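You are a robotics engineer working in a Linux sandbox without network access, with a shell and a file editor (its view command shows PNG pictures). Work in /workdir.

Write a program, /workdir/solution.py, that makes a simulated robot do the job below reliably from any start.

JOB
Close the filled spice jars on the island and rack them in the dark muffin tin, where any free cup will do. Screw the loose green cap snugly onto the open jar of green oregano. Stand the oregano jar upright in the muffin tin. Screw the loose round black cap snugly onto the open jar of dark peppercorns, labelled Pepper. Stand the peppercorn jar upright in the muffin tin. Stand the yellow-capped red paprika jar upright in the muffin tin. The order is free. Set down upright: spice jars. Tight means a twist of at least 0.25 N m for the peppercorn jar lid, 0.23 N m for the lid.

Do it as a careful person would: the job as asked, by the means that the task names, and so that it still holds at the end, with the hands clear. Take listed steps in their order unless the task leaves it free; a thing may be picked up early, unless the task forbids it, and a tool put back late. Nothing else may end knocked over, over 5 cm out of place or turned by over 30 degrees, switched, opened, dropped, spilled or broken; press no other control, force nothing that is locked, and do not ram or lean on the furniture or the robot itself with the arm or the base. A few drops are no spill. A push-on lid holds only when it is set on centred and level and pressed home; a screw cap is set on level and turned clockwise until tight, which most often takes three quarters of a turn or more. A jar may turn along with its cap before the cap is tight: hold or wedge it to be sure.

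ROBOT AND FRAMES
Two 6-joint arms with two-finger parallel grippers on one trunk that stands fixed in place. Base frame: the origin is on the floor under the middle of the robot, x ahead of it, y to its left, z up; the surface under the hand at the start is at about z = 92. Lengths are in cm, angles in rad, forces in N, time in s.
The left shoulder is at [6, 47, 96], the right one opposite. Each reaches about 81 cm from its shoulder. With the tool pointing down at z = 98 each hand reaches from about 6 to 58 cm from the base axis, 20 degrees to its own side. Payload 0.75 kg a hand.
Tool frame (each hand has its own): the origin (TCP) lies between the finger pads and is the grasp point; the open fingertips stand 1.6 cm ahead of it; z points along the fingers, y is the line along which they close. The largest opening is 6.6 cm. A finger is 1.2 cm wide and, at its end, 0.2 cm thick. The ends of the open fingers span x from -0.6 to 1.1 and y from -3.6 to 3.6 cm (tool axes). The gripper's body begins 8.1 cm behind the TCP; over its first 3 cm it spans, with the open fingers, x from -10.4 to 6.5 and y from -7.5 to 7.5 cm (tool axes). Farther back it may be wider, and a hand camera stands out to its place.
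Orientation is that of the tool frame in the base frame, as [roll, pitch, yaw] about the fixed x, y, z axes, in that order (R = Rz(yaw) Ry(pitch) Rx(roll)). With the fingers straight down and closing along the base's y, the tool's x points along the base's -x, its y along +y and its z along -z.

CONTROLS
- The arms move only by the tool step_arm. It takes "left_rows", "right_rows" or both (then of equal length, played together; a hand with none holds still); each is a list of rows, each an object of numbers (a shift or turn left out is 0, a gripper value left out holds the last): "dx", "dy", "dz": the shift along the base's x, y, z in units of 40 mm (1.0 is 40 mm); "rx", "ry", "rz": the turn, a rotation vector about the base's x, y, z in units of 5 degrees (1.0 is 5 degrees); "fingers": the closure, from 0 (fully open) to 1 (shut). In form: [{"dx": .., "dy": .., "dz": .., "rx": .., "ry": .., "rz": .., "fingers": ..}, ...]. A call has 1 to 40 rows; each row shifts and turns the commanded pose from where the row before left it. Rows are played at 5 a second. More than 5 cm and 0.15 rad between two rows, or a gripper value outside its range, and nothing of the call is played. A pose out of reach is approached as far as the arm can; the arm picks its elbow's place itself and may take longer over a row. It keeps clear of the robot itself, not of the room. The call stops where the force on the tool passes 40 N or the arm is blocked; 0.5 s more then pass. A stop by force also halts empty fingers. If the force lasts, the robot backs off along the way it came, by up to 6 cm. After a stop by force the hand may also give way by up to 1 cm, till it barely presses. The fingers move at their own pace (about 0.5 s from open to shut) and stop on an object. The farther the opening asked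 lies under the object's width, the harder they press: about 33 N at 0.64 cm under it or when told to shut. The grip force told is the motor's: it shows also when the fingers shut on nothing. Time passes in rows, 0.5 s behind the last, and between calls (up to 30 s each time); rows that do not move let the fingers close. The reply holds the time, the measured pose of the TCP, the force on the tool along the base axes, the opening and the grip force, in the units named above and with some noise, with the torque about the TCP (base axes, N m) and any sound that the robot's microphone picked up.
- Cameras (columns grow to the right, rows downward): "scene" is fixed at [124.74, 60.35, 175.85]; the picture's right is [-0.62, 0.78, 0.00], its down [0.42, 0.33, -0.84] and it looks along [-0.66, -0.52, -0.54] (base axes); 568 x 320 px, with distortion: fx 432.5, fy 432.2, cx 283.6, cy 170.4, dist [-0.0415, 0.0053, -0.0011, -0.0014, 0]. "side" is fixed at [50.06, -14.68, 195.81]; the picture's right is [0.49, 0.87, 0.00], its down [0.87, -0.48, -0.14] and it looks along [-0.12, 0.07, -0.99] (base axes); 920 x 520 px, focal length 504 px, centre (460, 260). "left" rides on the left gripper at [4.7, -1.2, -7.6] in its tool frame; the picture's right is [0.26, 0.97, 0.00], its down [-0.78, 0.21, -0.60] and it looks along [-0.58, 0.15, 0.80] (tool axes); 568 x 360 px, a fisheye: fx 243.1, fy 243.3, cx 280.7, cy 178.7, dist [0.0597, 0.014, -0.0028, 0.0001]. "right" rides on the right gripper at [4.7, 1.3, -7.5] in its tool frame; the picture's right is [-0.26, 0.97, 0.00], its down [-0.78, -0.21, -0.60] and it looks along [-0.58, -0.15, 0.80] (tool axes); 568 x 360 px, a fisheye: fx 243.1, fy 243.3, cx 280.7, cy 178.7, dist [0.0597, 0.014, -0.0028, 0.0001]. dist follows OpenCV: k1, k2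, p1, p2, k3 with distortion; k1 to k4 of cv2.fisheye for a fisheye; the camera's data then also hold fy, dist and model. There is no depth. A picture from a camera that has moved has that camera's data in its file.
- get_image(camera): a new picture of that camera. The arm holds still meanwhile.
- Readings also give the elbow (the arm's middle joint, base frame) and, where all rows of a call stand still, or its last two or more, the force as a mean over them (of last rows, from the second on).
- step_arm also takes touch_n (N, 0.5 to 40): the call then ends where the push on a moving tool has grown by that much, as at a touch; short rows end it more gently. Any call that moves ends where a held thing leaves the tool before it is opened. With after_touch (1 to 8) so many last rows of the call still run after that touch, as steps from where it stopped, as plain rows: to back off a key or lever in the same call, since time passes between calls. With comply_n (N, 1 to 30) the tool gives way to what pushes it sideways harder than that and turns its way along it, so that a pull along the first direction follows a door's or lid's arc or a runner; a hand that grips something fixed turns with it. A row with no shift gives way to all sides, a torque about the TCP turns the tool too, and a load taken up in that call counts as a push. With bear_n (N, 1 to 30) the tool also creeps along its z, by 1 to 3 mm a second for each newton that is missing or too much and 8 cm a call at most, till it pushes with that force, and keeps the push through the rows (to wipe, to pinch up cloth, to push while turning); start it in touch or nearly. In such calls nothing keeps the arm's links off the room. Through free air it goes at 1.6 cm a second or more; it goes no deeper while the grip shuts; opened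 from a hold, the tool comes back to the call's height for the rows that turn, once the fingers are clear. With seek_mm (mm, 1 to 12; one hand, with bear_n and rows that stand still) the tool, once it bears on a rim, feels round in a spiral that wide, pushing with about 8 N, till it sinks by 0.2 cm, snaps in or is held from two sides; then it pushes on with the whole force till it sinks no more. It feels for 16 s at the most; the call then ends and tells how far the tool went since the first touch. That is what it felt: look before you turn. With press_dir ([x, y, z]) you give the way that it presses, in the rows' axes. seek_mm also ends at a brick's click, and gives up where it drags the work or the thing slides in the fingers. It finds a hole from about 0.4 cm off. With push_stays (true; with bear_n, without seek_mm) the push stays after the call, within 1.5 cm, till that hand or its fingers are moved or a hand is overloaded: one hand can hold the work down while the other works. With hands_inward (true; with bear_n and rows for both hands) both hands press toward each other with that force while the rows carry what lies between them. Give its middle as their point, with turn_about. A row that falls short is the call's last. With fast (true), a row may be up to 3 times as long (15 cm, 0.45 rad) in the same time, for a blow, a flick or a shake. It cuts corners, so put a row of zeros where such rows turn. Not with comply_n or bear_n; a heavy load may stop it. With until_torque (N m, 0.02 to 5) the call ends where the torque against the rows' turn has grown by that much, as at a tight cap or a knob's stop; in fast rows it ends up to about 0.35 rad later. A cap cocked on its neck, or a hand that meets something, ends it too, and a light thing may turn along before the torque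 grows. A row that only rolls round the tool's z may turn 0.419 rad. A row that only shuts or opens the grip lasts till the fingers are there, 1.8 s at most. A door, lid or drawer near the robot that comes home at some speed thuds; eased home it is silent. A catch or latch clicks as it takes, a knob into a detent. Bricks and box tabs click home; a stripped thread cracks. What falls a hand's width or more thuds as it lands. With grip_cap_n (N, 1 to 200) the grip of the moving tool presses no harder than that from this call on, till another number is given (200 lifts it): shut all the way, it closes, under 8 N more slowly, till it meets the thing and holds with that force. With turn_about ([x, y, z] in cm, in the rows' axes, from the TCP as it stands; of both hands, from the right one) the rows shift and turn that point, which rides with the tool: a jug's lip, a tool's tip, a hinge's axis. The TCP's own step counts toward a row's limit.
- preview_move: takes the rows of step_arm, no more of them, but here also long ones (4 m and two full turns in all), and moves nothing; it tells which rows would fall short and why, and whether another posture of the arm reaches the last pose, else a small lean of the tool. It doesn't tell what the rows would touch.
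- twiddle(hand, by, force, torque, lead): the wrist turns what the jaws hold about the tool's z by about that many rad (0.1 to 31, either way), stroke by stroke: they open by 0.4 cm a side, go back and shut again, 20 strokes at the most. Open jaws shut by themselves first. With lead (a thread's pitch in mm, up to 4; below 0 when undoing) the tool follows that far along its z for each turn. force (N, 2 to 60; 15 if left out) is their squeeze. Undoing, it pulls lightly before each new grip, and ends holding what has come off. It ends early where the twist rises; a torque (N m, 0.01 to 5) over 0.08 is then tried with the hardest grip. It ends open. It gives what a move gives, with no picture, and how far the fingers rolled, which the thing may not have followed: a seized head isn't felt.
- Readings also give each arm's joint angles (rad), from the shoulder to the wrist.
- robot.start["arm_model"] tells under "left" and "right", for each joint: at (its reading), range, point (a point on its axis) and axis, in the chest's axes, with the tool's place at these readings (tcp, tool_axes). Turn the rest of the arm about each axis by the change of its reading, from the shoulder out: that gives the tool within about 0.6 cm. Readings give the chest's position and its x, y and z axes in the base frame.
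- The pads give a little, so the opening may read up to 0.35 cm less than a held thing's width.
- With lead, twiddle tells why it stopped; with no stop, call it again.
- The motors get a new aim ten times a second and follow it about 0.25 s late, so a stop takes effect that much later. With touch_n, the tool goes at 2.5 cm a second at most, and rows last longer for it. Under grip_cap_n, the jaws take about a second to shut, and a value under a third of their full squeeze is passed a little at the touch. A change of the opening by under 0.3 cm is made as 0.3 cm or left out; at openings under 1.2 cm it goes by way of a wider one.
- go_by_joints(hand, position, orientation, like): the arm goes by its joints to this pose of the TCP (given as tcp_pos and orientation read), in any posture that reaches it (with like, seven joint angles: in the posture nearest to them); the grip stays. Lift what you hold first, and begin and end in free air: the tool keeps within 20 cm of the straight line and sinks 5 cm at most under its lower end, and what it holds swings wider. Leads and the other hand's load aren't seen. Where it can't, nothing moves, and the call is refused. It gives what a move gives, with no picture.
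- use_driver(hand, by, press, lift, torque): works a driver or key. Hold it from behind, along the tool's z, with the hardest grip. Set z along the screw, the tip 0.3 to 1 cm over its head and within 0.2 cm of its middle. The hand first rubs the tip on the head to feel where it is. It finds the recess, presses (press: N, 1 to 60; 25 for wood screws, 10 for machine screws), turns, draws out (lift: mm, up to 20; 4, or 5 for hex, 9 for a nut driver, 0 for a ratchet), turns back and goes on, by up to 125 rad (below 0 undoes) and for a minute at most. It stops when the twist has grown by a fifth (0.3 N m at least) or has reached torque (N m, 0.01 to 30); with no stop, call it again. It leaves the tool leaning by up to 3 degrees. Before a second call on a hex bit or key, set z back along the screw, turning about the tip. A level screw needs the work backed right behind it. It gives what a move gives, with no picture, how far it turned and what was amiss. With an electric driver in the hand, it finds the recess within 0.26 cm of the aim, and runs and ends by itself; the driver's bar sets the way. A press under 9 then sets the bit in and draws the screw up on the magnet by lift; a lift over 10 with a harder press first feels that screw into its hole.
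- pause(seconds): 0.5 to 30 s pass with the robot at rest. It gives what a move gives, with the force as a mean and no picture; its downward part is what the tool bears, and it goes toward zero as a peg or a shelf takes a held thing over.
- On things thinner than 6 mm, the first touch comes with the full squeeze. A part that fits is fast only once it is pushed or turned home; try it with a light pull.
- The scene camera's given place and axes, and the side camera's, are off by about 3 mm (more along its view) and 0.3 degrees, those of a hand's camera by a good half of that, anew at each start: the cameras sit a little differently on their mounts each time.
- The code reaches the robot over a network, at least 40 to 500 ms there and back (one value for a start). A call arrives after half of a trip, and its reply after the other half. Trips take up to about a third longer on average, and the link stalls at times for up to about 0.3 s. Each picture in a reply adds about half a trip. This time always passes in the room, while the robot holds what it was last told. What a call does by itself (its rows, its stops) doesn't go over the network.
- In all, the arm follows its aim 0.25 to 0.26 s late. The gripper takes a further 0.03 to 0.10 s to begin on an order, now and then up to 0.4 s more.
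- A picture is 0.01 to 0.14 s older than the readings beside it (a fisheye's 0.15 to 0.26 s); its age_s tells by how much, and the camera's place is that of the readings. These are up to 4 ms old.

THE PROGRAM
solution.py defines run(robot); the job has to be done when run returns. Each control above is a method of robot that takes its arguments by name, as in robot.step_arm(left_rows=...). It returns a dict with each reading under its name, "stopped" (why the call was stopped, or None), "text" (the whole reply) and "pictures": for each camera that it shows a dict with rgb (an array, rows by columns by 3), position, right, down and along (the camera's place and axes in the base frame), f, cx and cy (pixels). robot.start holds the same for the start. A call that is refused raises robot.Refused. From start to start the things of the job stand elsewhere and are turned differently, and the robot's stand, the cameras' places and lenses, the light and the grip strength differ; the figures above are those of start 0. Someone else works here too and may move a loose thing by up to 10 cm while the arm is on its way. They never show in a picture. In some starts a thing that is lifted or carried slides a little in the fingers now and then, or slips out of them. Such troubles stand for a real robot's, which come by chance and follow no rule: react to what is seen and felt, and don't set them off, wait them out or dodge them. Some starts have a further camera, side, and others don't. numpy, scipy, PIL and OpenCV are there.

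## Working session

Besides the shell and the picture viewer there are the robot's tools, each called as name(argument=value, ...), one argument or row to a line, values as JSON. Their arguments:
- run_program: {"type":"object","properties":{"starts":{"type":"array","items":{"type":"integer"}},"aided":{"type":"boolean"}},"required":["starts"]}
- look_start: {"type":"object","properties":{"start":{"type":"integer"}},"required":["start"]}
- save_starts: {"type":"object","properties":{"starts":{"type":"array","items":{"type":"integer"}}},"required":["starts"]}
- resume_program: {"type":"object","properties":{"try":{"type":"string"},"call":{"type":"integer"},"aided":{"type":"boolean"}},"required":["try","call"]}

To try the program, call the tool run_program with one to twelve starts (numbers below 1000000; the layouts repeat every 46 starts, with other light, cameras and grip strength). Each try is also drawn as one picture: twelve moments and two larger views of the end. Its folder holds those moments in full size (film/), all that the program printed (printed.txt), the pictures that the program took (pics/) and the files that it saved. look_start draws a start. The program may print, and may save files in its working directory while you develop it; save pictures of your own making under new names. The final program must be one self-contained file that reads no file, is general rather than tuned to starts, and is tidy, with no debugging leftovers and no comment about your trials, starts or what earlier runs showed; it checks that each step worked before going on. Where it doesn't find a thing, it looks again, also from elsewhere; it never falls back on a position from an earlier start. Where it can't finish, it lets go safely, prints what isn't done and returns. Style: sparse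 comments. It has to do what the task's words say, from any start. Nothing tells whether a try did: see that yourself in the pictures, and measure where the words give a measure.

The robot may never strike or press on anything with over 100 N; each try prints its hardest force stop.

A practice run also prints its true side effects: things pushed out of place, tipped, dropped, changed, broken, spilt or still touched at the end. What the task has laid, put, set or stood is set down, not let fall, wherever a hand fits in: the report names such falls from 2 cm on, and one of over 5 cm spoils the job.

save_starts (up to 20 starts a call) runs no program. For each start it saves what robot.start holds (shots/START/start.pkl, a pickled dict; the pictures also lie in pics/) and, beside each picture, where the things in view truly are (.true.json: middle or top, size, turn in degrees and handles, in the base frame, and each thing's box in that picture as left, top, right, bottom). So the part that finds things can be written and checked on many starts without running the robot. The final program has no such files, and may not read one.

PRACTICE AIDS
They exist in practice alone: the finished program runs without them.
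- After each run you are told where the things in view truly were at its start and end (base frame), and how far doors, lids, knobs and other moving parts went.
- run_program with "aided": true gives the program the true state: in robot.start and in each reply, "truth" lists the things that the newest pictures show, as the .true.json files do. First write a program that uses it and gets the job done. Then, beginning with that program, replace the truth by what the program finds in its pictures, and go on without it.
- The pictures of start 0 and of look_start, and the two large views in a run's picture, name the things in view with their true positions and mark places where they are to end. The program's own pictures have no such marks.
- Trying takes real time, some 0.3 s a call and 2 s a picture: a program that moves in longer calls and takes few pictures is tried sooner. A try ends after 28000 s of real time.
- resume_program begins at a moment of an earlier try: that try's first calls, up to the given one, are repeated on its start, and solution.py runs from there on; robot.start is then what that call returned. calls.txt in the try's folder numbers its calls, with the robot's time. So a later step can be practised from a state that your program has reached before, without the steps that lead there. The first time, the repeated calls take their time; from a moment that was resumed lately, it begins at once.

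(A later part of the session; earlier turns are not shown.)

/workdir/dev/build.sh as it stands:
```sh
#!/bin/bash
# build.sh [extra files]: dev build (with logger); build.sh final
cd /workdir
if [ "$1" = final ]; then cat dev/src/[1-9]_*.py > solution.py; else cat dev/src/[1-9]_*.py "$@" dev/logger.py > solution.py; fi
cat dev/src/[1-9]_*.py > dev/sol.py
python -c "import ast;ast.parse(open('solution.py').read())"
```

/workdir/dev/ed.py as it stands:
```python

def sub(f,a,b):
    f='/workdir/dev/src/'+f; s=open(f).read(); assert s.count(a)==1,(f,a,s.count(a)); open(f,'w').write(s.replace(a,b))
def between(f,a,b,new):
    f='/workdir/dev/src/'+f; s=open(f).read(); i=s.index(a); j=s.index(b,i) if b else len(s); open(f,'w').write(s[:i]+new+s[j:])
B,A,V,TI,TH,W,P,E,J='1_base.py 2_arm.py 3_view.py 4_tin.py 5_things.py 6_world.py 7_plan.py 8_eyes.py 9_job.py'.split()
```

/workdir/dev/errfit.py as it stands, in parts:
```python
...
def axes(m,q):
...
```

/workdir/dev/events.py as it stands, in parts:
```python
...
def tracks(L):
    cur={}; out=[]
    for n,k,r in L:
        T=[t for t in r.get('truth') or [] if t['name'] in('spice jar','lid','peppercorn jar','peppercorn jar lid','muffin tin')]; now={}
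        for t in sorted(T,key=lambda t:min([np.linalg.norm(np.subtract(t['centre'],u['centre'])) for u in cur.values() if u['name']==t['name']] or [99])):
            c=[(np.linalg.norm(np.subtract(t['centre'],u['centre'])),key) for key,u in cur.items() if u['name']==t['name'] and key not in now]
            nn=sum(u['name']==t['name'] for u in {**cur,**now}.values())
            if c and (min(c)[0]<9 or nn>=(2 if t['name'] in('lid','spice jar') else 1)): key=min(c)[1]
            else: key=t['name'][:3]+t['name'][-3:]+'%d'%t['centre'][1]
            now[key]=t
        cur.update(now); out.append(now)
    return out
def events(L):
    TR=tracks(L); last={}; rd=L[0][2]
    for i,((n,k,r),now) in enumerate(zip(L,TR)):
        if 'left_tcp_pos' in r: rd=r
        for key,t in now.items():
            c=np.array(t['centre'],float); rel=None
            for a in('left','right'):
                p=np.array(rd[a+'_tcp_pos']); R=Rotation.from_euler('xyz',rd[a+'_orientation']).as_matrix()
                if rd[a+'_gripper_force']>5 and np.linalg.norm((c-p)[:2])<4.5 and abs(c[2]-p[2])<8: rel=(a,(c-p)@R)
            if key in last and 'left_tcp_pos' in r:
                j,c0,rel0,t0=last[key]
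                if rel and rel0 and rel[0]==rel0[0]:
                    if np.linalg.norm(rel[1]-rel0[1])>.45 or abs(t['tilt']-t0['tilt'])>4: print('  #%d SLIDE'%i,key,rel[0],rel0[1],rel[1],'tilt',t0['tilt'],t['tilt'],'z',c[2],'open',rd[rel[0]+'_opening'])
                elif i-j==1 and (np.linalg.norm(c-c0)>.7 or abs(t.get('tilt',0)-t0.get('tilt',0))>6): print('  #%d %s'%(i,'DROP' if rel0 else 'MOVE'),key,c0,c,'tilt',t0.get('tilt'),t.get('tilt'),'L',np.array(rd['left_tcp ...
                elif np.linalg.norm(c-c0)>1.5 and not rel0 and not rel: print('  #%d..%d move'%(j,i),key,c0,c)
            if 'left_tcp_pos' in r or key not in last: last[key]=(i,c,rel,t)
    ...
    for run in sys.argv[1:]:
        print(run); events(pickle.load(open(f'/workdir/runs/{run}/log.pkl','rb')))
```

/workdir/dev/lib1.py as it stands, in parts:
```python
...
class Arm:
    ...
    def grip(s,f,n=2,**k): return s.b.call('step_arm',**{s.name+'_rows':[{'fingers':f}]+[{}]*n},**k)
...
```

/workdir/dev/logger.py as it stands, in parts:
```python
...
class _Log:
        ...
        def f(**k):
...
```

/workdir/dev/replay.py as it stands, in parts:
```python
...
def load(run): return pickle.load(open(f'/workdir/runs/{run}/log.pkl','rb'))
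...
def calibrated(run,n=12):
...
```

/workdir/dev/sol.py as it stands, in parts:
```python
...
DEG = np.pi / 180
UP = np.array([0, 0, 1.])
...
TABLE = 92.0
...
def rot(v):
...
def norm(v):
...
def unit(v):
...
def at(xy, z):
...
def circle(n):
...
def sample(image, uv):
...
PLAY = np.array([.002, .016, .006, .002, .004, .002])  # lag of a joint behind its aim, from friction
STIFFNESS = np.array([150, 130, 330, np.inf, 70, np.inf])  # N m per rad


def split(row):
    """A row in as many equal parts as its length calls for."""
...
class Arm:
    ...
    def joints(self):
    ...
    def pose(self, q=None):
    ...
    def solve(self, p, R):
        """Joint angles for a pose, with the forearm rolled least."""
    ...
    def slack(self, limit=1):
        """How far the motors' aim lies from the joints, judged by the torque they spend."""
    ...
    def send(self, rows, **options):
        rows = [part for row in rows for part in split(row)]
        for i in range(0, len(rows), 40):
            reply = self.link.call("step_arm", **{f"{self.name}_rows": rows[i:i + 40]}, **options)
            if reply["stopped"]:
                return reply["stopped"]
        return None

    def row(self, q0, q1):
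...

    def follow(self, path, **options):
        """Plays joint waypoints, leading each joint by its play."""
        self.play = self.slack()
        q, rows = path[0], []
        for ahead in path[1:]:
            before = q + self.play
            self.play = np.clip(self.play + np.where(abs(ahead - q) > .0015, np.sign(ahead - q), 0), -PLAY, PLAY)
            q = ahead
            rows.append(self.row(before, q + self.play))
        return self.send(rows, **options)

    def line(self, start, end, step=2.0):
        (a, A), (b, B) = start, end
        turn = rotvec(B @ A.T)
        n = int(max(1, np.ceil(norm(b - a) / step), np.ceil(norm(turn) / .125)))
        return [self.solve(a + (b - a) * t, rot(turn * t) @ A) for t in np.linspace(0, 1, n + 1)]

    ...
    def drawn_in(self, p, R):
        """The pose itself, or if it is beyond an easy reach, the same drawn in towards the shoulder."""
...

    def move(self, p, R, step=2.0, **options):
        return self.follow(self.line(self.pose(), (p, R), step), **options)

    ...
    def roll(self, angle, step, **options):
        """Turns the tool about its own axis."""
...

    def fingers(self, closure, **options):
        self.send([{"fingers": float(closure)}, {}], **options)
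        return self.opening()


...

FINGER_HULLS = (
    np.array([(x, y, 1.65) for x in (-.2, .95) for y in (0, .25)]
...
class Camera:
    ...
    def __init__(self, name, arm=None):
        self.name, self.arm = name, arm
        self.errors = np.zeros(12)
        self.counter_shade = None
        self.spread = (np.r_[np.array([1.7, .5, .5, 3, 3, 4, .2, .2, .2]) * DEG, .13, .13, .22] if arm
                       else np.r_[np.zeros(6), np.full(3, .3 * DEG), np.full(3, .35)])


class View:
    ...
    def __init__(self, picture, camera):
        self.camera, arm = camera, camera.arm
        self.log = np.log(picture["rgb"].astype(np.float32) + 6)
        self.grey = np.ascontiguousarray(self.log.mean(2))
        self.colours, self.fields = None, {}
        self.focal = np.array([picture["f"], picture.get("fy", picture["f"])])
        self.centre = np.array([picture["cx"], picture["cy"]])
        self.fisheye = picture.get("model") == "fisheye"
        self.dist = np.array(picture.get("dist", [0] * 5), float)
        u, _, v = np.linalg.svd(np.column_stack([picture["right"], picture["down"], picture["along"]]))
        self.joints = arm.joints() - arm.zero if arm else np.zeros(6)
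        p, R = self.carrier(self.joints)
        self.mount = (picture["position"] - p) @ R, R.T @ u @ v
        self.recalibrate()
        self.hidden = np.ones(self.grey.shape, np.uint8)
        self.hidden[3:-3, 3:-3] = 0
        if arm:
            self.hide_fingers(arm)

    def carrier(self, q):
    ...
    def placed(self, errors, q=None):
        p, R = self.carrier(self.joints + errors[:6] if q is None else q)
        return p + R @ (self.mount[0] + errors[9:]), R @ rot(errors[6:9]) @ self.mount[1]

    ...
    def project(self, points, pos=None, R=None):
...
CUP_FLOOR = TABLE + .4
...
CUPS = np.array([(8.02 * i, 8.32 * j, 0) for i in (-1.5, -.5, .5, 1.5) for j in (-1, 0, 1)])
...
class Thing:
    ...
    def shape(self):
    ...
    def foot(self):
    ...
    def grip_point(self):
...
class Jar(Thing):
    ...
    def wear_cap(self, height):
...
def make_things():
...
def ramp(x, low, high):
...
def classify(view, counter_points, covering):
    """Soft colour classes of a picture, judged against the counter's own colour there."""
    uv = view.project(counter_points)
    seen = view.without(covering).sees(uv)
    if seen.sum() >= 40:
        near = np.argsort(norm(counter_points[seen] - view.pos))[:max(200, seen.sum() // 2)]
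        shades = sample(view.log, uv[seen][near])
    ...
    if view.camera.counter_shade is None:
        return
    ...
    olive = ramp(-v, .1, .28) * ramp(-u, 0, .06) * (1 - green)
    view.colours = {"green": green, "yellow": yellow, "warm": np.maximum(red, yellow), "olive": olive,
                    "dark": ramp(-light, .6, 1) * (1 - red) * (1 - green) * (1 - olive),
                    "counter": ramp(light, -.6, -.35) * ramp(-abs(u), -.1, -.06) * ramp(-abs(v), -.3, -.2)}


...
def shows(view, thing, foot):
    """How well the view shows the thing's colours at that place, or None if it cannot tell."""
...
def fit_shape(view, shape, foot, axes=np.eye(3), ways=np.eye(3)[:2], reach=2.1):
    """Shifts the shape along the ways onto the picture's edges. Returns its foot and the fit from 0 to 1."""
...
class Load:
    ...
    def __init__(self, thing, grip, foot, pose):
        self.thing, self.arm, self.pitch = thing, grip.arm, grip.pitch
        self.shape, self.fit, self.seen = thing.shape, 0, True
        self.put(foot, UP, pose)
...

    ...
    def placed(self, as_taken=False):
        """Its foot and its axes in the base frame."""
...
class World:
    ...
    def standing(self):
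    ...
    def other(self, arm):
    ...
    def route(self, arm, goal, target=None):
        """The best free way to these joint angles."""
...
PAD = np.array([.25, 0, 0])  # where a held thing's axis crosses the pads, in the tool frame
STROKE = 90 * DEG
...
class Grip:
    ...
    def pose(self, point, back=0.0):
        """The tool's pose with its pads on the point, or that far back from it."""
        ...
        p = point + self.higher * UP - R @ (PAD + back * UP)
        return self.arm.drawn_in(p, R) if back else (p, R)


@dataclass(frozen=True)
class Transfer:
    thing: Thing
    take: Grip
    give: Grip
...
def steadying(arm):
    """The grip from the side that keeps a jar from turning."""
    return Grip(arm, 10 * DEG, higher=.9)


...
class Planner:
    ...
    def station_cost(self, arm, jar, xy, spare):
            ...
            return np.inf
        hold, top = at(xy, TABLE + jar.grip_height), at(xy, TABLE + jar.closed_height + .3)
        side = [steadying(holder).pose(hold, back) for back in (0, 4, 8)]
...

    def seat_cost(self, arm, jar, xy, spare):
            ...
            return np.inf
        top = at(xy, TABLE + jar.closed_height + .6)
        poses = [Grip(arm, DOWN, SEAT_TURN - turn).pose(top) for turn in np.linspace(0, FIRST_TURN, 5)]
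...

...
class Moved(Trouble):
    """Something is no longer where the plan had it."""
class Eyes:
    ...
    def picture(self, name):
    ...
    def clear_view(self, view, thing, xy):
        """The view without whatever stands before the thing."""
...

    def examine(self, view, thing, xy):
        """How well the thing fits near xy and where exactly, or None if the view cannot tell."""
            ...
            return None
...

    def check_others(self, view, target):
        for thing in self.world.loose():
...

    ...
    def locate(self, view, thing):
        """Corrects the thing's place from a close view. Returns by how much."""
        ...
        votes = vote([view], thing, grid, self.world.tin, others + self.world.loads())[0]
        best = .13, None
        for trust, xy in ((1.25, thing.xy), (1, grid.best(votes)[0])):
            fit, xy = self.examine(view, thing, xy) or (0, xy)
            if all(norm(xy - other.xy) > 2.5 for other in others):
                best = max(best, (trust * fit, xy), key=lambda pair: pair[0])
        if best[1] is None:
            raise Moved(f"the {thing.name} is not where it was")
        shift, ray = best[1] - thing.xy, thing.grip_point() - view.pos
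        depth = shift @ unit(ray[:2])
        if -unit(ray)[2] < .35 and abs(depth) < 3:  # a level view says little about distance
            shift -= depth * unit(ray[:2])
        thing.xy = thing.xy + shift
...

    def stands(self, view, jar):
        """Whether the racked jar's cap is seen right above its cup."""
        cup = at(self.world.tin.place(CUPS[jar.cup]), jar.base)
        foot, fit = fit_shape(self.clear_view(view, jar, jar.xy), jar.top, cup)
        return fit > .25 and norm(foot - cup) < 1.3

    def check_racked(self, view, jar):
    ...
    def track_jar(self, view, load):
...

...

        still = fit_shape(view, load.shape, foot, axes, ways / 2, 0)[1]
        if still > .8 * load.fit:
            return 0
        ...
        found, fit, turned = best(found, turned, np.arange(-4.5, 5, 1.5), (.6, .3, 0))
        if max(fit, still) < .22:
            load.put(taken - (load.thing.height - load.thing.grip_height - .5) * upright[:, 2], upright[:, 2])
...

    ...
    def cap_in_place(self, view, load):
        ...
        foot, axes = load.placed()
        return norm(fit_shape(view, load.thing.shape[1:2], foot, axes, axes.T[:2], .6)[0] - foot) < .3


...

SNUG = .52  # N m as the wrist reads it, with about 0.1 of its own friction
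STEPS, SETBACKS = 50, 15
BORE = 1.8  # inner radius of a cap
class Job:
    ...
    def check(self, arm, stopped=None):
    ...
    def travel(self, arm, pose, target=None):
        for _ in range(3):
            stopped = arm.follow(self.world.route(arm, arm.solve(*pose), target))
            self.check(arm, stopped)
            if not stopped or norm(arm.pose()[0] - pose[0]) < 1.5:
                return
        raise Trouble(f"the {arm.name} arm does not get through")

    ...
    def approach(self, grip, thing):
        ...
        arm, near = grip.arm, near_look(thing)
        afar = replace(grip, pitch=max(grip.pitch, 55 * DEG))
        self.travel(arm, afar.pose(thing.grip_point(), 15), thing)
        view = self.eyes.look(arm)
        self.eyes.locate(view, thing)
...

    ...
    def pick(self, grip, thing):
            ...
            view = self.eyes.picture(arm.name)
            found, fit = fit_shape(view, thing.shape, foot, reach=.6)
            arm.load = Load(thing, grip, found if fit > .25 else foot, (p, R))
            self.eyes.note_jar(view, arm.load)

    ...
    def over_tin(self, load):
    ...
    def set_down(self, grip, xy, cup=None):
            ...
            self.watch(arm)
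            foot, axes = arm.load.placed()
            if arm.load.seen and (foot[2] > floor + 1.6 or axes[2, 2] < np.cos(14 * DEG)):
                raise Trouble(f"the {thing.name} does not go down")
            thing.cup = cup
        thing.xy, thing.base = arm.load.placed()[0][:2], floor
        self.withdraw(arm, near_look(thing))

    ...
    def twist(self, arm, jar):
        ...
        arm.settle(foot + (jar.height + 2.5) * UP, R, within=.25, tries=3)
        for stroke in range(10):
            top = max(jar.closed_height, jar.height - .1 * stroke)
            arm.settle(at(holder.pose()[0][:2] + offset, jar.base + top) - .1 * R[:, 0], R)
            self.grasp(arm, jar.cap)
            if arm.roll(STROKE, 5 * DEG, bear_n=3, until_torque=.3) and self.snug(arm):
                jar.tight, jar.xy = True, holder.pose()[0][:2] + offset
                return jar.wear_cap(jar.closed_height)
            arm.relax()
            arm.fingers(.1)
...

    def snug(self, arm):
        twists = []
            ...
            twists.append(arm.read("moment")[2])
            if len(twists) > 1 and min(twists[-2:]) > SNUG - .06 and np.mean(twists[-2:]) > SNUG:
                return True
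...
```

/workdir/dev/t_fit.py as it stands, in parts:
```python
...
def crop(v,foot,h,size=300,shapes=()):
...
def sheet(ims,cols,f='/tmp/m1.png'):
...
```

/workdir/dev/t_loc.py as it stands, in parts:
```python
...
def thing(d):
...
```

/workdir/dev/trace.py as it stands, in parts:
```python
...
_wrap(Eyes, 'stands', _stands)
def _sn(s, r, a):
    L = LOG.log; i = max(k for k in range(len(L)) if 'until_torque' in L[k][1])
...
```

```bash
cd /workdir; cat > /tmp/e.py <<'EOF'
import sys; sys.path.insert(0,'/workdir/dev')
from ed import *
sub(A,'''STIFFNESS = np.array([150, 130, 330, np.inf, 70, np.inf])  # N m per rad
''','''STIFFNESS = np.array([150, 130, 330, np.inf, 70, np.inf])  # N m per rad
SHORT = "out of reach"
''')
sub(A,'''            if reply["stopped"]:
                return reply["stopped"]
''','''            if reply["stopped"] or SHORT in reply["text"]:
                return reply["stopped"] or SHORT
''')
between(A,"    def follow(self","    def line(self",'''    def rows(self, path):
        """Rows for joint waypoints, leading each joint by its play."""
        self.play = self.slack()
        q, rows = path[0], []
        for ahead in path[1:]:
            before = q + self.play
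            self.play = np.clip(self.play + np.where(abs(ahead - q) > .0015, np.sign(ahead - q), 0), -PLAY, PLAY)
            q = ahead
            rows.append(self.row(before, q + self.play))
        return rows

    def follow(self, path):
        """Plays joint waypoints. Where a row falls short, as it may with the wrist straight, goes on from there."""
        for _ in range(5):
            stopped = self.send(self.rows(path))
            if stopped != SHORT:
                break
            q = self.joints()
            ahead = path[min(norm((path - q)[:, [0, 1, 2, 4]]).argmin() + 1, len(path) - 1):]
            path = [*np.linspace(q, ahead[0], 6), *ahead[1:]]
        return stopped

''')
sub(A,'''    def move(self, p, R, step=2.0, **options):
        return self.follow(self.line(self.pose(), (p, R), step), **options)''','''    def move(self, p, R, step=2.0):
        return self.follow(self.line(self.pose(), (p, R), step))''')
sub(A,'''    def fingers(self, closure, **options):
        self.send([{"fingers": float(closure)}, {}], **options)''','''    def fingers(self, closure):
        self.send([{"fingers": float(closure)}, {}])''')
sub(J,'''            stopped = arm.follow(self.world.route(arm, arm.solve(*pose), target))
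            self.check(arm, stopped)
            if not stopped or norm(arm.pose()[0] - pose[0]) < 1.5:
''','''            stopped = arm.follow(self.world.route(arm, arm.solve(*pose), target))
            self.check(arm, stopped)
            if norm(arm.pose()[0] - pose[0]) < (1.5 if stopped else 3.5):
''')
# mount
sub(V,'''        p, R = self.carrier(self.joints)
        self.mount = (picture["position"] - p) @ R, R.T @ u @ v
''','''        if camera.mount is None:
            place = np.array(LENS) * [1, -arm.side, 1] if arm else np.array(picture["position"])
            camera.mount = place, self.carrier(self.joints)[1].T @ u @ v
''')
sub(V,'''        return p + R @ (self.mount[0] + errors[9:]), R @ rot(errors[6:9]) @ self.mount[1]''','''        place, axes = self.camera.mount
        return p + R @ (place + errors[9:]), R @ rot(errors[6:9]) @ axes''')
sub(V,"        self.counter_shade = None\n","        self.mount, self.counter_shade = None, None\n")
sub(V,"FINGER_HULLS = (","LENS = (4.72, 1.25, -7.53)  # the right hand's camera in its tool frame; the left one is its mirror image\nFINGER_HULLS = (")
# far look
sub(P,'''        return self.arm.drawn_in(p, R) if back else (p, R)
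''','''        return self.arm.drawn_in(p, R) if back else (p, R)

    def facing(self, point, back):
        """A pose that far back from which the point is well in view."""
        p, R = replace(self, pitch=max(self.pitch, 55 * DEG)).pose(point, back)
        return p, rot(np.cross(R[:, 2], unit(point + self.higher * UP - R @ PAD - p))) @ R
''')
sub(J,'''        afar = replace(grip, pitch=max(grip.pitch, 55 * DEG))
        self.travel(arm, afar.pose(thing.grip_point(), 15), thing)
''','''        self.travel(arm, grip.facing(thing.grip_point(), 15), thing)
''')
sub(P,"Grip(arm, 10 * DEG, higher=.9)","Grip(arm, 11 * DEG, higher=.5)")
sub(J,"top = max(jar.closed_height, jar.height - .1 * stroke)","top = max(jar.closed_height, jar.height - .1 * stroke) + .4")
sub(P,"at(xy, TABLE + jar.closed_height + .3)","at(xy, TABLE + jar.closed_height + .6)")
# held things
sub(J,'''            found, fit = fit_shape(view, thing.shape, foot, reach=.6)
''','''            found, fit = fit_shape(view, thing.shape, foot, ways=np.eye(3), reach=(.75, .75, .45))
''')
sub(E,"if still > .8 * load.fit:","if still > max(.8 * load.fit, .25):")
sub(E,"if max(fit, still) < .22:","if max(fit, still) < min(.22, .7 * load.fit):")
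sub(E,"return norm(fit_shape(view, load.thing.shape[1:2], foot, axes, axes.T[:2], .6)[0] - foot) < .3","return fit_shape(view, load.thing.shape[1:2], foot, axes, axes.T[:1], 0)[1] > .25")
sub(J,'''            foot, axes = arm.load.placed()
            if arm.load.seen and (foot[2] > floor + 1.6 or axes[2, 2] < np.cos(14 * DEG)):
                raise''','''            foot, axes = arm.load.placed()
            caught = self.over_tin(arm.load) and foot[2] > floor + 1.6
            if arm.load.seen and (caught or axes[2, 2] < np.cos(14 * DEG)) and arm.load.balks < 3:
                arm.load.balks += 1
                raise''')
sub(W,"self.shape, self.fit, self.seen = thing.shape, 0, True","self.shape, self.fit, self.seen, self.balks = thing.shape, 0, True, 0")
EOF
python /tmp/e.py; dev/build.sh dev/trace.py; grep -n "mount" dev/src/*.py | grep -v 3_view; cat > dev/t_loc2.py <<'EOF'
# replays every logged locate with the prior that the run had
from t_fit import *
import re,solmod_shim,types,sol
def states(run): return sorted(int(f.split('state')[-1][:-4]) for f in glob.glob(f'/workdir/runs/{run}/state*.pkl'))
def world_at(run,i):
    job=pickle.load(open(f'/workdir/runs/{run}/state{max(n for n in states(run) if n<i)}.pkl','rb')); jars,caps=make_things()
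    for old,new in zip(job.world.jars+job.world.caps,jars+caps):
        st={k:getattr(old,k) for k in ('xy','base','capped','tight','cup','cap','offered') if hasattr(old,k)}; old.__dict__={**new.__dict__,**st}
    for j in job.world.jars:
        if j.cap and j.capped: j.wear_cap(j.closed_height+.2*(not j.tight))
    return job
def cases(run,kinds=('loc',)):
    L,tin,arms,cams,V=calibrated(run); out=[]
    for l in open(f'/workdir/runs/{run}/details.txt'):
        w=l.split()
        if w[1] in kinds: out.append((int(w[0][1:]),w[2]))
    for i,kind in out+EXTRA.get(run,[]):
        job=world_at(run,i); W=job.world; th=[t for t in W.jars+W.caps if t.name[:3]==kind][0]; v=V[i]
        classify(v,W.counter.points,W.standing())
        T=[t for t in v.truth if ('lid' in t['name'] if 'cap' in th.name else t['name'].endswith('jar'))]
        yield i,job,th,v,T,(np.array([tin.x,tin.y]))
EXTRA={'025_start13':[(182,'pep'),(208,'pep')],'025_start19':[(316,'pep')]}
if __name__=='__main__':
  rows=[]
  for run in sys.argv[1:]:
    for i,job,th,v,T,_ in cases(run):
        t=min(T,key=lambda t:norm(t['centre'][:2]-th.xy)); old=th.xy
        if norm(t['centre'][:2]-th.xy)>1.5: continue
        cv=job.eyes.clear_view(v,th,th.xy); foot,fit=fit_shape(cv,th.shape,th.foot(),reach=.9); sh=shows(cv,th,foot)
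        try: r=job.eyes.locate(v,th)
        except Moved: r=99
        rows.append((run,i,th.name[:3]+'C'*bool(getattr(th,'capped',0)),fit,sh or 0,r,norm(th.xy-t['centre'][:2]),norm(v.pos-th.grip_point())))
  for k in sorted({r[2] for r in rows}):
    A=np.array([r[3:] for r in rows if r[2]==k]); print(k,len(A),'fit',np.percentile(A[:,0],[0,10,50]),'shows',np.percentile(A[:,1],[0,10,50]),'prod',np.percentile(A[:,0]*A[:,1],[0,10,50]),'shift',np.percentile(A[:,2],[50,90,100]))
  for r in rows:
    if r[5]>.9 or r[3]*r[4]<.17: print(r[:3],np.array(r[3:]))
EOF
cd dev; python t_loc2.py $(cd ../runs; ls -d 024_* 025_*)
```

```text
bla 48 fit [0.59 0.6  0.64] shows [0.57 0.94 1.  ] prod [0.38 0.58 0.63] shift [0.14 0.32 0.38]
gre 63 fit [0.57 0.61 0.65] shows [0.73 1.   1.  ] prod [0.44 0.61 0.65] shift [0.14 0.29 1.18]
ore 9 fit [0.26 0.29 0.38] shows [0.87 0.9  0.97] prod [0.24 0.28 0.38] shift [0.25 0.43 0.44]
oreC 123 fit [0.28 0.45 0.58] shows [0.56 0.82 1.  ] prod [0.18 0.38 0.57] shift [0.21 0.56 1.01]
papC 51 fit [0.38 0.47 0.65] shows [0.47 0.61 0.92] prod [0.19 0.37 0.57] shift [0.23 0.55 0.84]
pep 30 fit [0.19 0.2  0.39] shows [0.71 0.91 1.  ] prod [0.18 0.2  0.38] shift [0.27 0.53 0.61]
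pepC 90 fit [0.15 0.25 0.4 ] shows [0.11 0.77 1.  ] prod [0.05 0.2  0.35] shift [ 0.26  0.7  99.  ]
('025_start10', 390, 'gre') [ 0.65  1.    1.18  0.07 22.49]
('025_start10', 393, 'gre') [ 0.61  1.    1.07  0.17 13.52]
('025_start10', 396, 'gre') [ 0.61  1.    1.12  0.13 11.7 ]
('025_start13', 385, 'pepC') [ 0.52  0.3   0.84  0.82 22.64]
('025_start13', 182, 'pepC') [ 0.52  0.15 99.    0.8  22.82]
('025_start13', 208, 'pepC') [ 0.52  0.16 99.    0.51 22.82]
('025_start15', 271, 'oreC') [ 0.7   1.    0.99  0.37 22.2 ]
('025_start15', 274, 'oreC') [ 0.69  1.    1.01  0.4  16.16]
('025_start15', 277, 'oreC') [ 0.61  1.    1.    0.38 12.81]
('025_start17', 429, 'oreC') [ 0.58  1.    1.    0.43 22.76]
('025_start17', 432, 'oreC') [ 0.55  0.91  0.96  0.45 16.27]
('025_start17', 435, 'oreC') [ 0.49  0.56  1.01  0.4  12.82]
('025_start18', 369, 'pepC') [ 0.15  1.    1.34  0.76 16.19]
('025_start18', 373, 'pepC') [ 0.19  0.91  0.2   0.81 12.24]
('025_start19', 316, 'pepC') [ 0.52  0.11 99.    0.55 22.87]
('025_start9', 468, 'pepC') [ 0.26  1.    1.64  1.43 15.44]
('025_start9', 497, 'pepC') [ 0.19  0.94  1.51  1.1  15.06]
```

```bash
cd /workdir/dev; cat > /tmp/a.py <<'EOF'
import sys; sys.path.insert(0,'/workdir/dev')
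from t_loc2 import *
ims=[]
for run in sys.argv[1:]:
    for i,job,th,v,T,_ in cases(run):
        if th.name[:3] not in('pep','bla'): continue
        cv=job.eyes.clear_view(v,th,th.xy); foot,fit=fit_shape(cv,th.shape,th.foot(),reach=.9); sh=shows(cv,th,foot) or 0
        if sh<.6:
            rel=sample(v.log,v.project(foot+th.marks[0][1]*UP+.6*circle(6))).mean(0)-v.camera.counter_shade; print(run,i,th.name[:3],'light %.2f u %.2f v %.2f'%(rel[1],rel[0]-rel[1],rel[2]-rel[1]))
        if fit<.25: ims.append(crop(v,foot,th.height,250,[(th.shape,foot)])); cv2.putText(ims[-1],'%s %d %.2f'%(run[9:],i,fit),(3,14),0,.5,(255,255,255),1)
sheet(ims[:18],6)
EOF
rm -f /tmp/m1.png; python /tmp/a.py $(cd ../runs; ls -d 024_* 025_*)
```

```text
025_start10 160 pep light -0.74 u -0.02 v 0.16
025_start11 330 pep light -0.83 u -0.02 v 0.15
025_start13 385 pep light -0.72 u -0.02 v 0.17
025_start13 182 pep light -0.65 u -0.03 v 0.18
025_start13 208 pep light -0.66 u -0.02 v 0.18
025_start16 244 pep light -0.92 u -0.02 v 0.14
025_start19 342 pep light -0.72 u -0.02 v 0.18
025_start19 316 pep light -0.61 u -0.03 v 0.17
025_start7 557 bla light -0.83 u -0.04 v 0.17
```

View /tmp/m1.png

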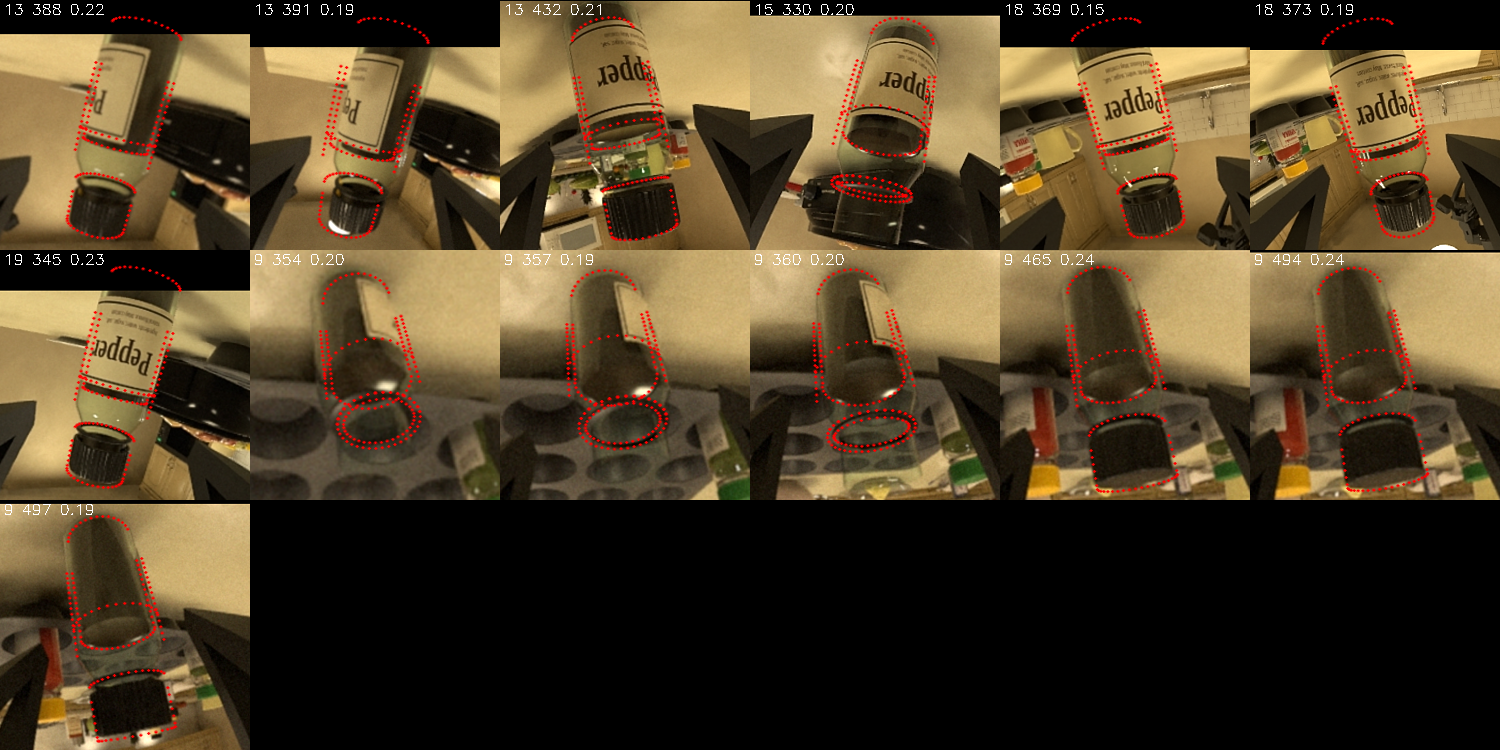

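```bash
cd /workdir; cat > /tmp/e.py <<'EOF'
import sys; sys.path.insert(0,'/workdir/dev')
from ed import *
between(E,"    def examine(self","    def check_others",'''    def examine(self, view, thing, xy, reach=2.1):
        """How well the thing fits near xy and where exactly, or None if the view cannot tell."""
        view, foot = self.clear_view(view, thing, xy), at(xy, thing.base)
        if shows(view, thing, foot) is None:
            return None
        ray = unit(foot + thing.grip_height * UP - view.pos)
        if ray[2] > -.35:  # a level view says little about distance
            foot, fit = fit_shape(view, thing.shape, foot, ways=np.array([unit(np.cross(UP, ray)), UP]), reach=(reach, .6))
        else:
            foot, fit = fit_shape(view, thing.shape, foot, reach=reach)
        return fit * (shows(view, thing, foot) or 0), foot[:2]

''')
between(E,"        best = .13, None\n","    def stands",'''        best = .13, None
        for trust, xy, reach in ((1.35, thing.xy, .75), (1.1, thing.xy, 2.1), (1, grid.best(votes)[0], 2.1)):
            fit, xy = self.examine(view, thing, xy, reach) or (0, xy)
            if all(norm(xy - other.xy) > 2.5 for other in others):
                best = max(best, (trust * fit, xy), key=lambda pair: pair[0])
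        if best[1] is None:
            raise Moved(f"the {thing.name} is not where it was")
        shift, thing.xy = norm(best[1] - thing.xy), best[1]
        return shift

''')
sub(TH,'''    view.colours = {''','''    dark = np.maximum(ramp(-light, .6, 1), ramp(-light, .35, .6) * ramp(v, .07, .14))  # a black cap shines grey
    view.colours = {''')
sub(TH,'''"dark": ramp(-light, .6, 1) * (1 - red)''','''"dark": dark * (1 - red)''')
EOF
python /tmp/e.py; dev/build.sh dev/trace.py; cd dev; python t_loc2.py $(cd ../runs; ls -d 024_* 025_*) | grep -v "gre'\|oreC'"; cat > /tmp/a.py <<'EOF'
import sys; sys.path.insert(0,'/workdir/dev')
from t_loc2 import *
for run in sys.argv[1:]:
    out=run[9:]
    for i,job,th,v,T,_ in cases(run,('stands',)):
        t=[t for t in T if t['centre'][2] in (97.4,98.5,98.6)]
        if not t or (run,i) in [(r,k[0]) for r in EXTRA for k in EXTRA[r]]: continue
        W=job.world; p=v.camera.arm.pose(v.joints+v.camera.errors[:6])[0]; t=min(t,key=lambda t:norm(t['centre']-p-8*v.camera.arm.pose(v.joints)[1][:,2])); cups=W.tin.place(CUPS); k=norm(cups[:,:2]-t['centre'][:2]).argmin(); cup=at(cups[k],CUP_FLOOR)
        cv=job.eyes.clear_view(v,th,cup[:2]); f=lambda sh,c,r:fit_shape(cv,sh,c,reach=r)[1]
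        out+=' | %s top %.2f all %.2f off %.2f'%(th.name[:3],f(th.top,cup,.9),f(th.shape,cup,.9),max(f(th.shape,cup+d,.9) for d in 3.5*circle(6)))
    print(out)
EOF
python /tmp/a.py $(cd ../runs; ls -d 024_* 025_*)
```

```text
bla 48 fit [0.59 0.6  0.64] shows [0.98 1.   1.  ] prod [0.59 0.6  0.64] shift [0.14 0.32 0.38]
gre 63 fit [0.57 0.61 0.65] shows [0.73 1.   1.  ] prod [0.44 0.61 0.65] shift [0.14 0.29 1.12]
ore 9 fit [0.26 0.29 0.38] shows [0.87 0.9  0.97] prod [0.24 0.28 0.38] shift [0.25 0.43 0.44]
oreC 123 fit [0.28 0.45 0.58] shows [0.56 0.82 1.  ] prod [0.18 0.38 0.57] shift [0.21 0.56 1.01]
papC 51 fit [0.38 0.47 0.65] shows [0.47 0.61 0.92] prod [0.19 0.37 0.57] shift [0.22 0.55 0.84]
pep 30 fit [0.19 0.2  0.39] shows [0.73 0.91 1.  ] prod [0.18 0.2  0.38] shift [0.26 0.49 0.61]
pepC 90 fit [0.15 0.25 0.4 ] shows [0.87 1.   1.  ] prod [0.15 0.24 0.4 ] shift [0.29 0.67 1.51]
('025_start18', 369, 'pepC') [ 0.15  1.    0.03  0.59 16.13]
('025_start9', 497, 'pepC') [ 0.19  0.94  1.51  1.1  15.06]
1 | pap top 0.76 all 0.56 off 0.22 | ore top 0.64 all 0.53 off 0.21 | pep top 0.53 all 0.21 off 0.27
6 | pap top 0.80 all 0.55 off 0.18 | ore top 0.64 all 0.48 off 0.24 | pep top 0.57 all 0.17 off 0.22
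10 | pap top 0.76 all 0.50 off 0.20 | pep top 0.56 all 0.31 off 0.23 | ore top 0.61 all 0.54 off 0.18
11 | pap top 0.80 all 0.45 off 0.26 | ore top 0.66 all 0.45 off 0.23 | pep top 0.59 all 0.17 off 0.16Traceback (most recent call last):
  File "/tmp/a.py", line 5, in <module>
    for i,job,th,v,T,_ in cases(run,('stands',)):
                          ~~~~~^^^^^^^^^^^^^^^^^
  File "/workdir/dev/t_loc2.py", line 18, in cases
    job=world_at(run,i); W=job.world; th=[t for t in W.jars+W.caps if t.name[:3]==kind][0]; v=V[i]
                                                                                              ~^^^
KeyError: 502
```

```bash
cd /workdir; cat > /tmp/e.py <<'EOF'
import sys; sys.path.insert(0,'/workdir/dev')
from ed import *
sub(E,'''        foot, fit = fit_shape(self.clear_view(view, jar, jar.xy), jar.top, cup)
        return fit > .25 and norm(foot - cup) < 1.3
''','''        return fit_shape(self.clear_view(view, jar, jar.xy), jar.top, cup, reach=1.05)[1] > .33
''')
EOF
python /tmp/e.py; dev/build.sh dev/trace.py; grep snug runs/025*/details.txt | sed "s/.details.txt//; s/'//g; s/runs.025_start//" | cut -c1-170
```

```text
10:#200 snug True [61:0.03, 126:-0.36, 127:0.11, 128:0.50, 129:0.51, 131:0.46, 134:0.47, 136:0.37, 137:0.48, 139:0.50, 141:0.52, 143:0.53]
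10:#472 snug False [159:-0.02, 95:-0.38, 95:0.09, 94:0.41, 92:0.47, 90:0.47, 88:0.48, 86:0.45, 84:0.49, 82:0.52, 79:0.12, 77:0.21, 75:0.24, 73:0.37]
10:#483 snug True [159:0.03, 140:-0.36, 140:0.07, 140:0.54, 139:0.78]
11:#198 snug True [151:0.03, 69:-0.28, 68:0.30, 67:0.49, 65:0.50, 64:0.51, 61:0.54]
11:#361 snug True [65:0.09, 118:-0.18, 118:0.20, 119:0.52, 121:0.45, 123:0.57, 125:0.57]
13:#299 snug True [167:-0.09, 160:-0.49, 160:0.02, 160:0.50, 158:0.52, 156:0.49, 154:0.58]
13:#415 snug True [71:0.01, 139:-0.13, 139:0.24, 141:0.46, 142:0.50, 144:0.56]
14:#254 snug True [156:-0.10, 149:-0.46, 149:-0.03, 148:0.46, 147:0.47, 145:0.51, 142:0.52, 141:0.52, 139:0.55]
14:#422 snug True [162:0.07, 95:-0.38, 95:0.10, 95:0.44, 93:0.53, 91:0.58]
15:#245 snug False [164:0.02, 87:-0.25, 87:0.08, 87:0.49, 85:0.49, 83:0.51, 81:0.45, 79:0.54, 76:0.01, 74:0.25, 72:0.29, 70:0.30, 68:0.48, 66:0.47]
15:#260 snug True [164:-0.03, 160:-0.44, 160:-0.04, 160:0.47, 158:0.55, 155:0.36, 153:0.28, 151:0.30, 149:0.41, 148:0.57, 146:0.64]
15:#421 snug True [156:0.04, 94:-0.24, 94:0.21, 94:0.52, 91:0.58]
16:#276 snug True [63:0.05, 130:-0.27, 130:0.26, 131:0.58, 133:0.54]
16:#524 snug True [143:-0.08, 99:-0.34, 99:0.01, 98:0.41, 97:0.45, 94:0.48, 92:0.48, 90:0.49, 88:0.50, 87:0.60]
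17:#259 snug True [149:0.07, 94:-0.37, 94:0.08, 93:0.50, 92:0.53, 90:0.52]
17:#418 snug True [140:-0.02, 72:-0.36, 73:0.02, 72:0.32, 69:0.28, 67:0.24, 66:0.45, 64:0.54, 62:0.57]
18:#223 snug True [160:-0.05, 156:-0.53, 156:-0.05, 155:0.37, 154:0.53, 152:0.50, 150:0.52, 148:0.55]
18:#399 snug True [157:0.02, 77:-0.29, 77:0.08, 77:0.51, 74:0.38, 72:0.44, 70:0.53, 68:0.53]
19:#192 snug True [158:-0.02, 94:-0.23, 94:0.10, 93:0.46, 92:0.54, 89:0.51]
19:#381 snug True [68:-0.01, 82:-0.27, 82:0.09, 83:0.48, 85:0.50, 87:0.50, 89:0.55]
2:#239 snug True [148:0.03, 69:-0.42, 70:-0.05, 69:0.46, 67:0.49, 65:0.51, 63:0.51, 61:0.62]
7:#475 snug True [65:0.02, 75:-0.28, 75:0.22, 76:0.49, 79:0.35, 80:0.44, 82:0.51, 84:0.56]
7:#690 snug True [158:0.01, 131:-0.42, 131:0.16, 131:0.45, 129:0.51, 127:0.51, 125:0.58]
9:#295 snug True [147:-0.02, 112:-0.23, 112:0.20, 111:0.47, 109:0.51, 107:0.51, 105:0.52, 103:0.51, 101:0.36, 99:0.42, 98:0.58, 96:0.71]
9:#451 snug True [57:0.04, 102:-0.33, 102:0.09, 103:0.28, 105:0.43, 107:0.51, 108:0.53, 110:0.56]
```

```bash
cd /workdir/dev; cat > t_tight.py <<'EOF'
from t_fit import *
def rel(tr,p):
    J=[t for t in tr if t['name'].endswith('jar') and norm((t['centre']-p)[:2])<3]; C=[t for t in tr if 'lid' in t['name'] and norm((t['centre']-p)[:2])<3]
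    return (J[0]['yaw'],C[0]['yaw'],C[0]['centre'][2]-J[0]['centre'][2],J[0]['name'][:3]) if J and C else None
for run in sys.argv[1:]:
    L=load(run); last=-99
    for i,(n,k,r) in enumerate(L):
        if k.get('until_torque') in (.3,.2):
            a='left' if 'left_rows' in k else 'right'; p=np.array(r[a+'_tcp_pos']); j=i
            while not any('fingers' in row for row in L[j][1].get(a+'_rows',[])): j+=1
            S=[rel(L[m][2]['truth'],p) for m in range(i-1,j+2)]
            if None in S: print(' ?',end=''); continue
            d=[round((S[0][1]-S[0][0]-(s[1]-s[0])+90)%360-90) for s in S]
            if k['until_torque']==.2: print('\n',run[9:],S[0][3],'first',d[-1],end='')
            elif not r['stopped']: print(' +%d'%d[-1],end='')
            else: print(' [',' '.join('%d:%.0f'%(x,100*L[m][2][a+'_moment'][2]) for x,m in list(zip(d,range(i-1,j)))[1:]),'] end',d[-1],'jar',round((S[0][0]-S[-1][0]+180)%360-180),end='')
EOF
python t_tight.py 025_start10 025_start11 025_start14 025_start15 025_start17 025_start19 025_start9 025_start7 | cut -c1-260
```

```text
 10 pep first 107 +90 [ 64:-36 64:11 65:50 65:51 65:46 65:47 65:37 65:48 67:50 68:52 70:53 70:50 ] end 70 jar 1
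 10 spi first 112 +90 [ 58:-38 58:9 59:41 61:47 62:47 64:48 65:45 67:49 69:52 69:12 69:21 68:24 68:37 68:26 ] end 69 jar 12 [ 0:-36 1:7 1:54 0:78 0:71 ] end 1 jar 9
 11 spi first 88 +90 [ 84:-28 84:30 85:49 87:50 89:51 91:54 91:45 ] end 90 jar 0
 11 pep first 120 +89 [ 53:-18 53:20 53:52 53:45 54:57 56:57 56:49 ] end 56 jar 3
 14 spi first 81 +89 +89 [ 5:-46 5:-3 6:46 7:47 9:51 11:52 12:52 13:55 13:54 ] end 13 jar 3
 14 pep first 109 +90 [ 63:-38 63:10 63:44 64:53 66:58 67:51 ] end 66 jar 4
 15 spi first 99 +89 [ 75:-25 76:8 76:49 78:49 80:51 81:45 82:54 81:1 81:25 81:29 81:30 82:48 82:47 82:37 ] end 82 jar 15 [ -2:-44 -2:-4 -2:47 -1:55 -1:36 -1:28 -1:30 -1:41 -1:57 0:64 0:60 ] end -1 jar 13
 15 pep first 112 +89 [ 60:-24 60:21 61:52 63:58 63:57 ] end 63 jar 1
 17 pep first 120 +91 [ 52:-37 52:8 53:50 54:53 55:52 55:53 ] end 55 jar 1
 17 spi first 114 +89 [ 62:-36 62:2 62:32 62:28 61:24 61:45 63:54 65:57 66:39 ] end 65 jar 14
 19 spi first 106 +92 [ 63:-23 63:10 64:46 65:54 67:51 67:47 ] end 67 jar 0
 19 pep first 70 +88 +89 [ 12:-27 12:9 13:48 15:50 16:50 18:55 18:55 ] end 17 jar 3
 9 spi first 46 +89 +90 [ 35:-23 35:20 36:47 38:51 40:51 42:52 44:51 44:36 44:42 44:58 44:71 44:64 ] end 44 jar 7
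 9 pep first 129 +89 [ 42:-33 43:9 43:28 43:43 44:51 46:53 48:56 48:52 ] end 48 jar 5
 7 spi first 81 +88 +85 [ 10:-28 10:22 11:49 11:35 10:44 12:51 14:56 14:41 ] end 14 jar 3
 7 pep first 62 +90 +90 [ 22:-42 22:16 21:45 22:51 24:51 25:58 25:52 ] end 25 jar 7
```

```bash
cd /workdir; cat > /tmp/e.py <<'EOF'
import sys; sys.path.insert(0,'/workdir/dev')
from ed import *
sub(J,'''        for stroke in range(10):
''','''        wanted = SNUG
        for stroke in range(10):
''')
sub(J,'''            if arm.roll(STROKE, 5 * DEG, bear_n=3, until_torque=.3) and self.snug(arm):
                jar.tight, jar.xy = True, holder.pose()[0][:2] + offset
                return jar.wear_cap(jar.closed_height)
''','''            if arm.roll(STROKE, 5 * DEG, bear_n=3, until_torque=.3):
                if self.snug(arm, wanted):
                    jar.tight, jar.xy = True, holder.pose()[0][:2] + offset
                    return jar.wear_cap(jar.closed_height)
                wanted = max(wanted - .03, SNUG_ENOUGH)
''')
sub(J,"def snug(self, arm):","def snug(self, arm, wanted):")
sub(J,"min(twists[-2:]) > SNUG - .06 and np.mean(twists[-2:]) > SNUG","min(twists[-2:]) > wanted - .06 and np.mean(twists[-2:]) > wanted")
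sub(J,"SNUG = .52  # N m as the wrist reads it, with about 0.1 of its own friction","""SNUG = .52  # N m as the wrist reads it, with about 0.1 of its own friction
SNUG_ENOUGH = .43  # where the jar turns in the steadying hand before that""")
EOF
python /tmp/e.py; sed -i 's/^def _sn(s, r, a):/def _sn(s, r, a, w):/' dev/trace.py; dev/build.sh dev/trace.py; cat > dev/ev3.py <<'EOF'
# things that moved while no hand was near
import sys; sys.path.insert(0,'/workdir/dev')
from events import *
for run in sys.argv[1:]:
    L=pickle.load(open(f'/workdir/runs/{run}/log.pkl','rb')); seen={}
    for i,(n,k,r) in enumerate(L):
        for t in r.get('truth') or []:
            if t['name']=='muffin tin':
                if 'tin' in seen and np.linalg.norm(np.subtract(t['centre'],seen['tin']))>.5: print(run,i,'tin',seen['tin'],t['centre'])
                seen['tin']=t['centre']
    TR=tracks(L); last={}
    for i,now in enumerate(TR):
        r=L[i][2]
        if 'left_tcp_pos' in r: hands=np.array([r['left_tcp_pos'],r['right_tcp_pos']]); grip=max(r['left_gripper_force'],r['right_gripper_force'])
        for key,t in now.items():
            c=np.array(t['centre'])
            if key in last and np.linalg.norm(c-last[key][1])>1.2 and i-last[key][0]<4 and np.linalg.norm(hands-c,axis=1).min()>9: print(run,last[key][0],i,key,last[key][1],c)
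            last[key]=i,c
EOF
python dev/ev3.py $(cd runs; ls -d 024_* 025_*) | head -20; python dev/t_dry.py 10 2>&1 | tail -8 | cut -c1-200
```

```text
10 papR60=9#1 Cr pepR60>38,-22 Tr pepR36=3#2 oreL60>38,12 greR66>38,4 Cl Tl oreL26=0#1 10s
14 papR48>44,-2 papL36=11#3 Cl oreL60>34,24 Tl oreL48=2#1 pepL60>40,14 Cl Tl pepL60=5#0 3s
15 papR60>36,-10 papL48=5#2 pepR60>40,-14 Cr Tr pepR26=2#2 oreL60>36,10 Cl Tl oreL26=11#1 19s
20 papR36=5#4 oreL60>40,14 greR66>38,6 Cl Tl oreR36=1#3 pepR60>48,-24 Cr pepR60>42,-20 Tr pepR60=2#0 5s
22 Cl papR48>40,6 papL60=3#3 Tl oreL60=0#1 pepR60>38,-12 blaL66>45,12 blaL66>38,-4 Cr Tr pepL36=9#1 10s
24 papR60=9#1 oreL60>36,10 greR78>34,2 Cl Tl oreR48=3#4 pepR60>42,-20 Cr Tr pepR60>36,-10 pepL36=0#1 9s
34 papR60>40,2 papL60=8#4 Cl oreL48>38,-12 Tr oreL36=10#5 pepL60>42,18 Cl Tl pepL60=11#0 9s
43 papR60>40,-10 papL36=3#7 pepR60>40,-14 blaL66>38,-4 Cr Tr pepR26=9#2 oreR48>38,-12 greL66>38,-4 Cr Tr oreL48=0#1 21s
```

```bash
cd /workdir; for r in runs/02[45]_*; do awk -v r=${r#runs/} '/ loc /{ for(i=1;i<=NF;i++) if($i=="shift" && $(i+1)>0.8) print r, $0}' $r/details.txt; done | cut -c1-100; sed -n 1,40p dev/events.py
```

```text
025_start10 #82 loc pap d23 shift 0.91 err [ 0.03 -0.23]
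025_start10 #160 loc pep d27 shift 0.92 err [-0.25  0.48]
025_start10 #390 loc gre d22 shift 1.10 err [-0.13 -0.02]
025_start13 #385 loc pep d23 shift 0.86 err [0.65 0.01]
025_start15 #271 loc ore d22 shift 0.97 err [-0.33  0.25]
025_start17 #429 loc ore d23 shift 0.90 err [-0.17  0.53]
025_start9 #468 loc pep d16 shift 2.26 err [1.21 0.98]
# events.py run...: slips and moves from an aided log
import sys, pickle, numpy as np
from scipy.spatial.transform import Rotation
np.set_printoptions(precision=1,suppress=True,linewidth=170)
def tracks(L):
    cur={}; out=[]
    for n,k,r in L:
        T=[t for t in r.get('truth') or [] if t['name'] in('spice jar','lid','peppercorn jar','peppercorn jar lid','muffin tin')]; now={}
        for t in sorted(T,key=lambda t:min([np.linalg.norm(np.subtract(t['centre'],u['centre'])) for u in cur.values() if u['name']==t['name']] or [99])):
            c=[(np.linalg.norm(np.subtract(t['centre'],u['centre'])),key) for key,u in cur.items() if u['name']==t['name'] and key not in now]
            nn=sum(u['name']==t['name'] for u in {**cur,**now}.values())
            if c and (min(c)[0]<9 or nn>=(2 if t['name'] in('lid','spice jar') else 1)): key=min(c)[1]
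            else: key=t['name'][:3]+t['name'][-3:]+'%d'%t['centre'][1]
            now[key]=t
        cur.update(now); out.append(now)
    return out
def events(L):
    TR=tracks(L); last={}; rd=L[0][2]
    for i,((n,k,r),now) in enumerate(zip(L,TR)):
        if 'left_tcp_pos' in r: rd=r
        for key,t in now.items():
            c=np.array(t['centre'],float); rel=None
            for a in('left','right'):
                p=np.array(rd[a+'_tcp_pos']); R=Rotation.from_euler('xyz',rd[a+'_orientation']).as_matrix()
                if rd[a+'_gripper_force']>5 and np.linalg.norm((c-p)[:2])<4.5 and abs(c[2]-p[2])<8: rel=(a,(c-p)@R)
            if key in last and 'left_tcp_pos' in r:
                j,c0,rel0,t0=last[key]
                if rel and rel0 and rel[0]==rel0[0]:
                    if np.linalg.norm(rel[1]-rel0[1])>.45 or abs(t['tilt']-t0['tilt'])>4: print('  #%d SLIDE'%i,key,rel[0],rel0[1],rel[1],'tilt',t0['tilt'],t['tilt'],'z',c[2],'open',rd[rel[0]+'_opening'])
                elif i-j==1 and (np.linalg.norm(c-c0)>.7 or abs(t.get('tilt',0)-t0.get('tilt',0))>6): print('  #%d %s'%(i,'DROP' if rel0 else 'MOVE'),key,c0,c,'tilt',t0.get('tilt'),t.get('tilt'),'L',np.array(rd['left_tcp_pos']),'R',np.array(rd['right_tcp_pos']))
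                elif np.linalg.norm(c-c0)>1.5 and not rel0 and not rel: print('  #%d..%d move'%(j,i),key,c0,c)
            if 'left_tcp_pos' in r or key not in last: last[key]=(i,c,rel,t)
if __name__=='__main__':
    for run in sys.argv[1:]:
        print(run); events(pickle.load(open(f'/workdir/runs/{run}/log.pkl','rb')))
```

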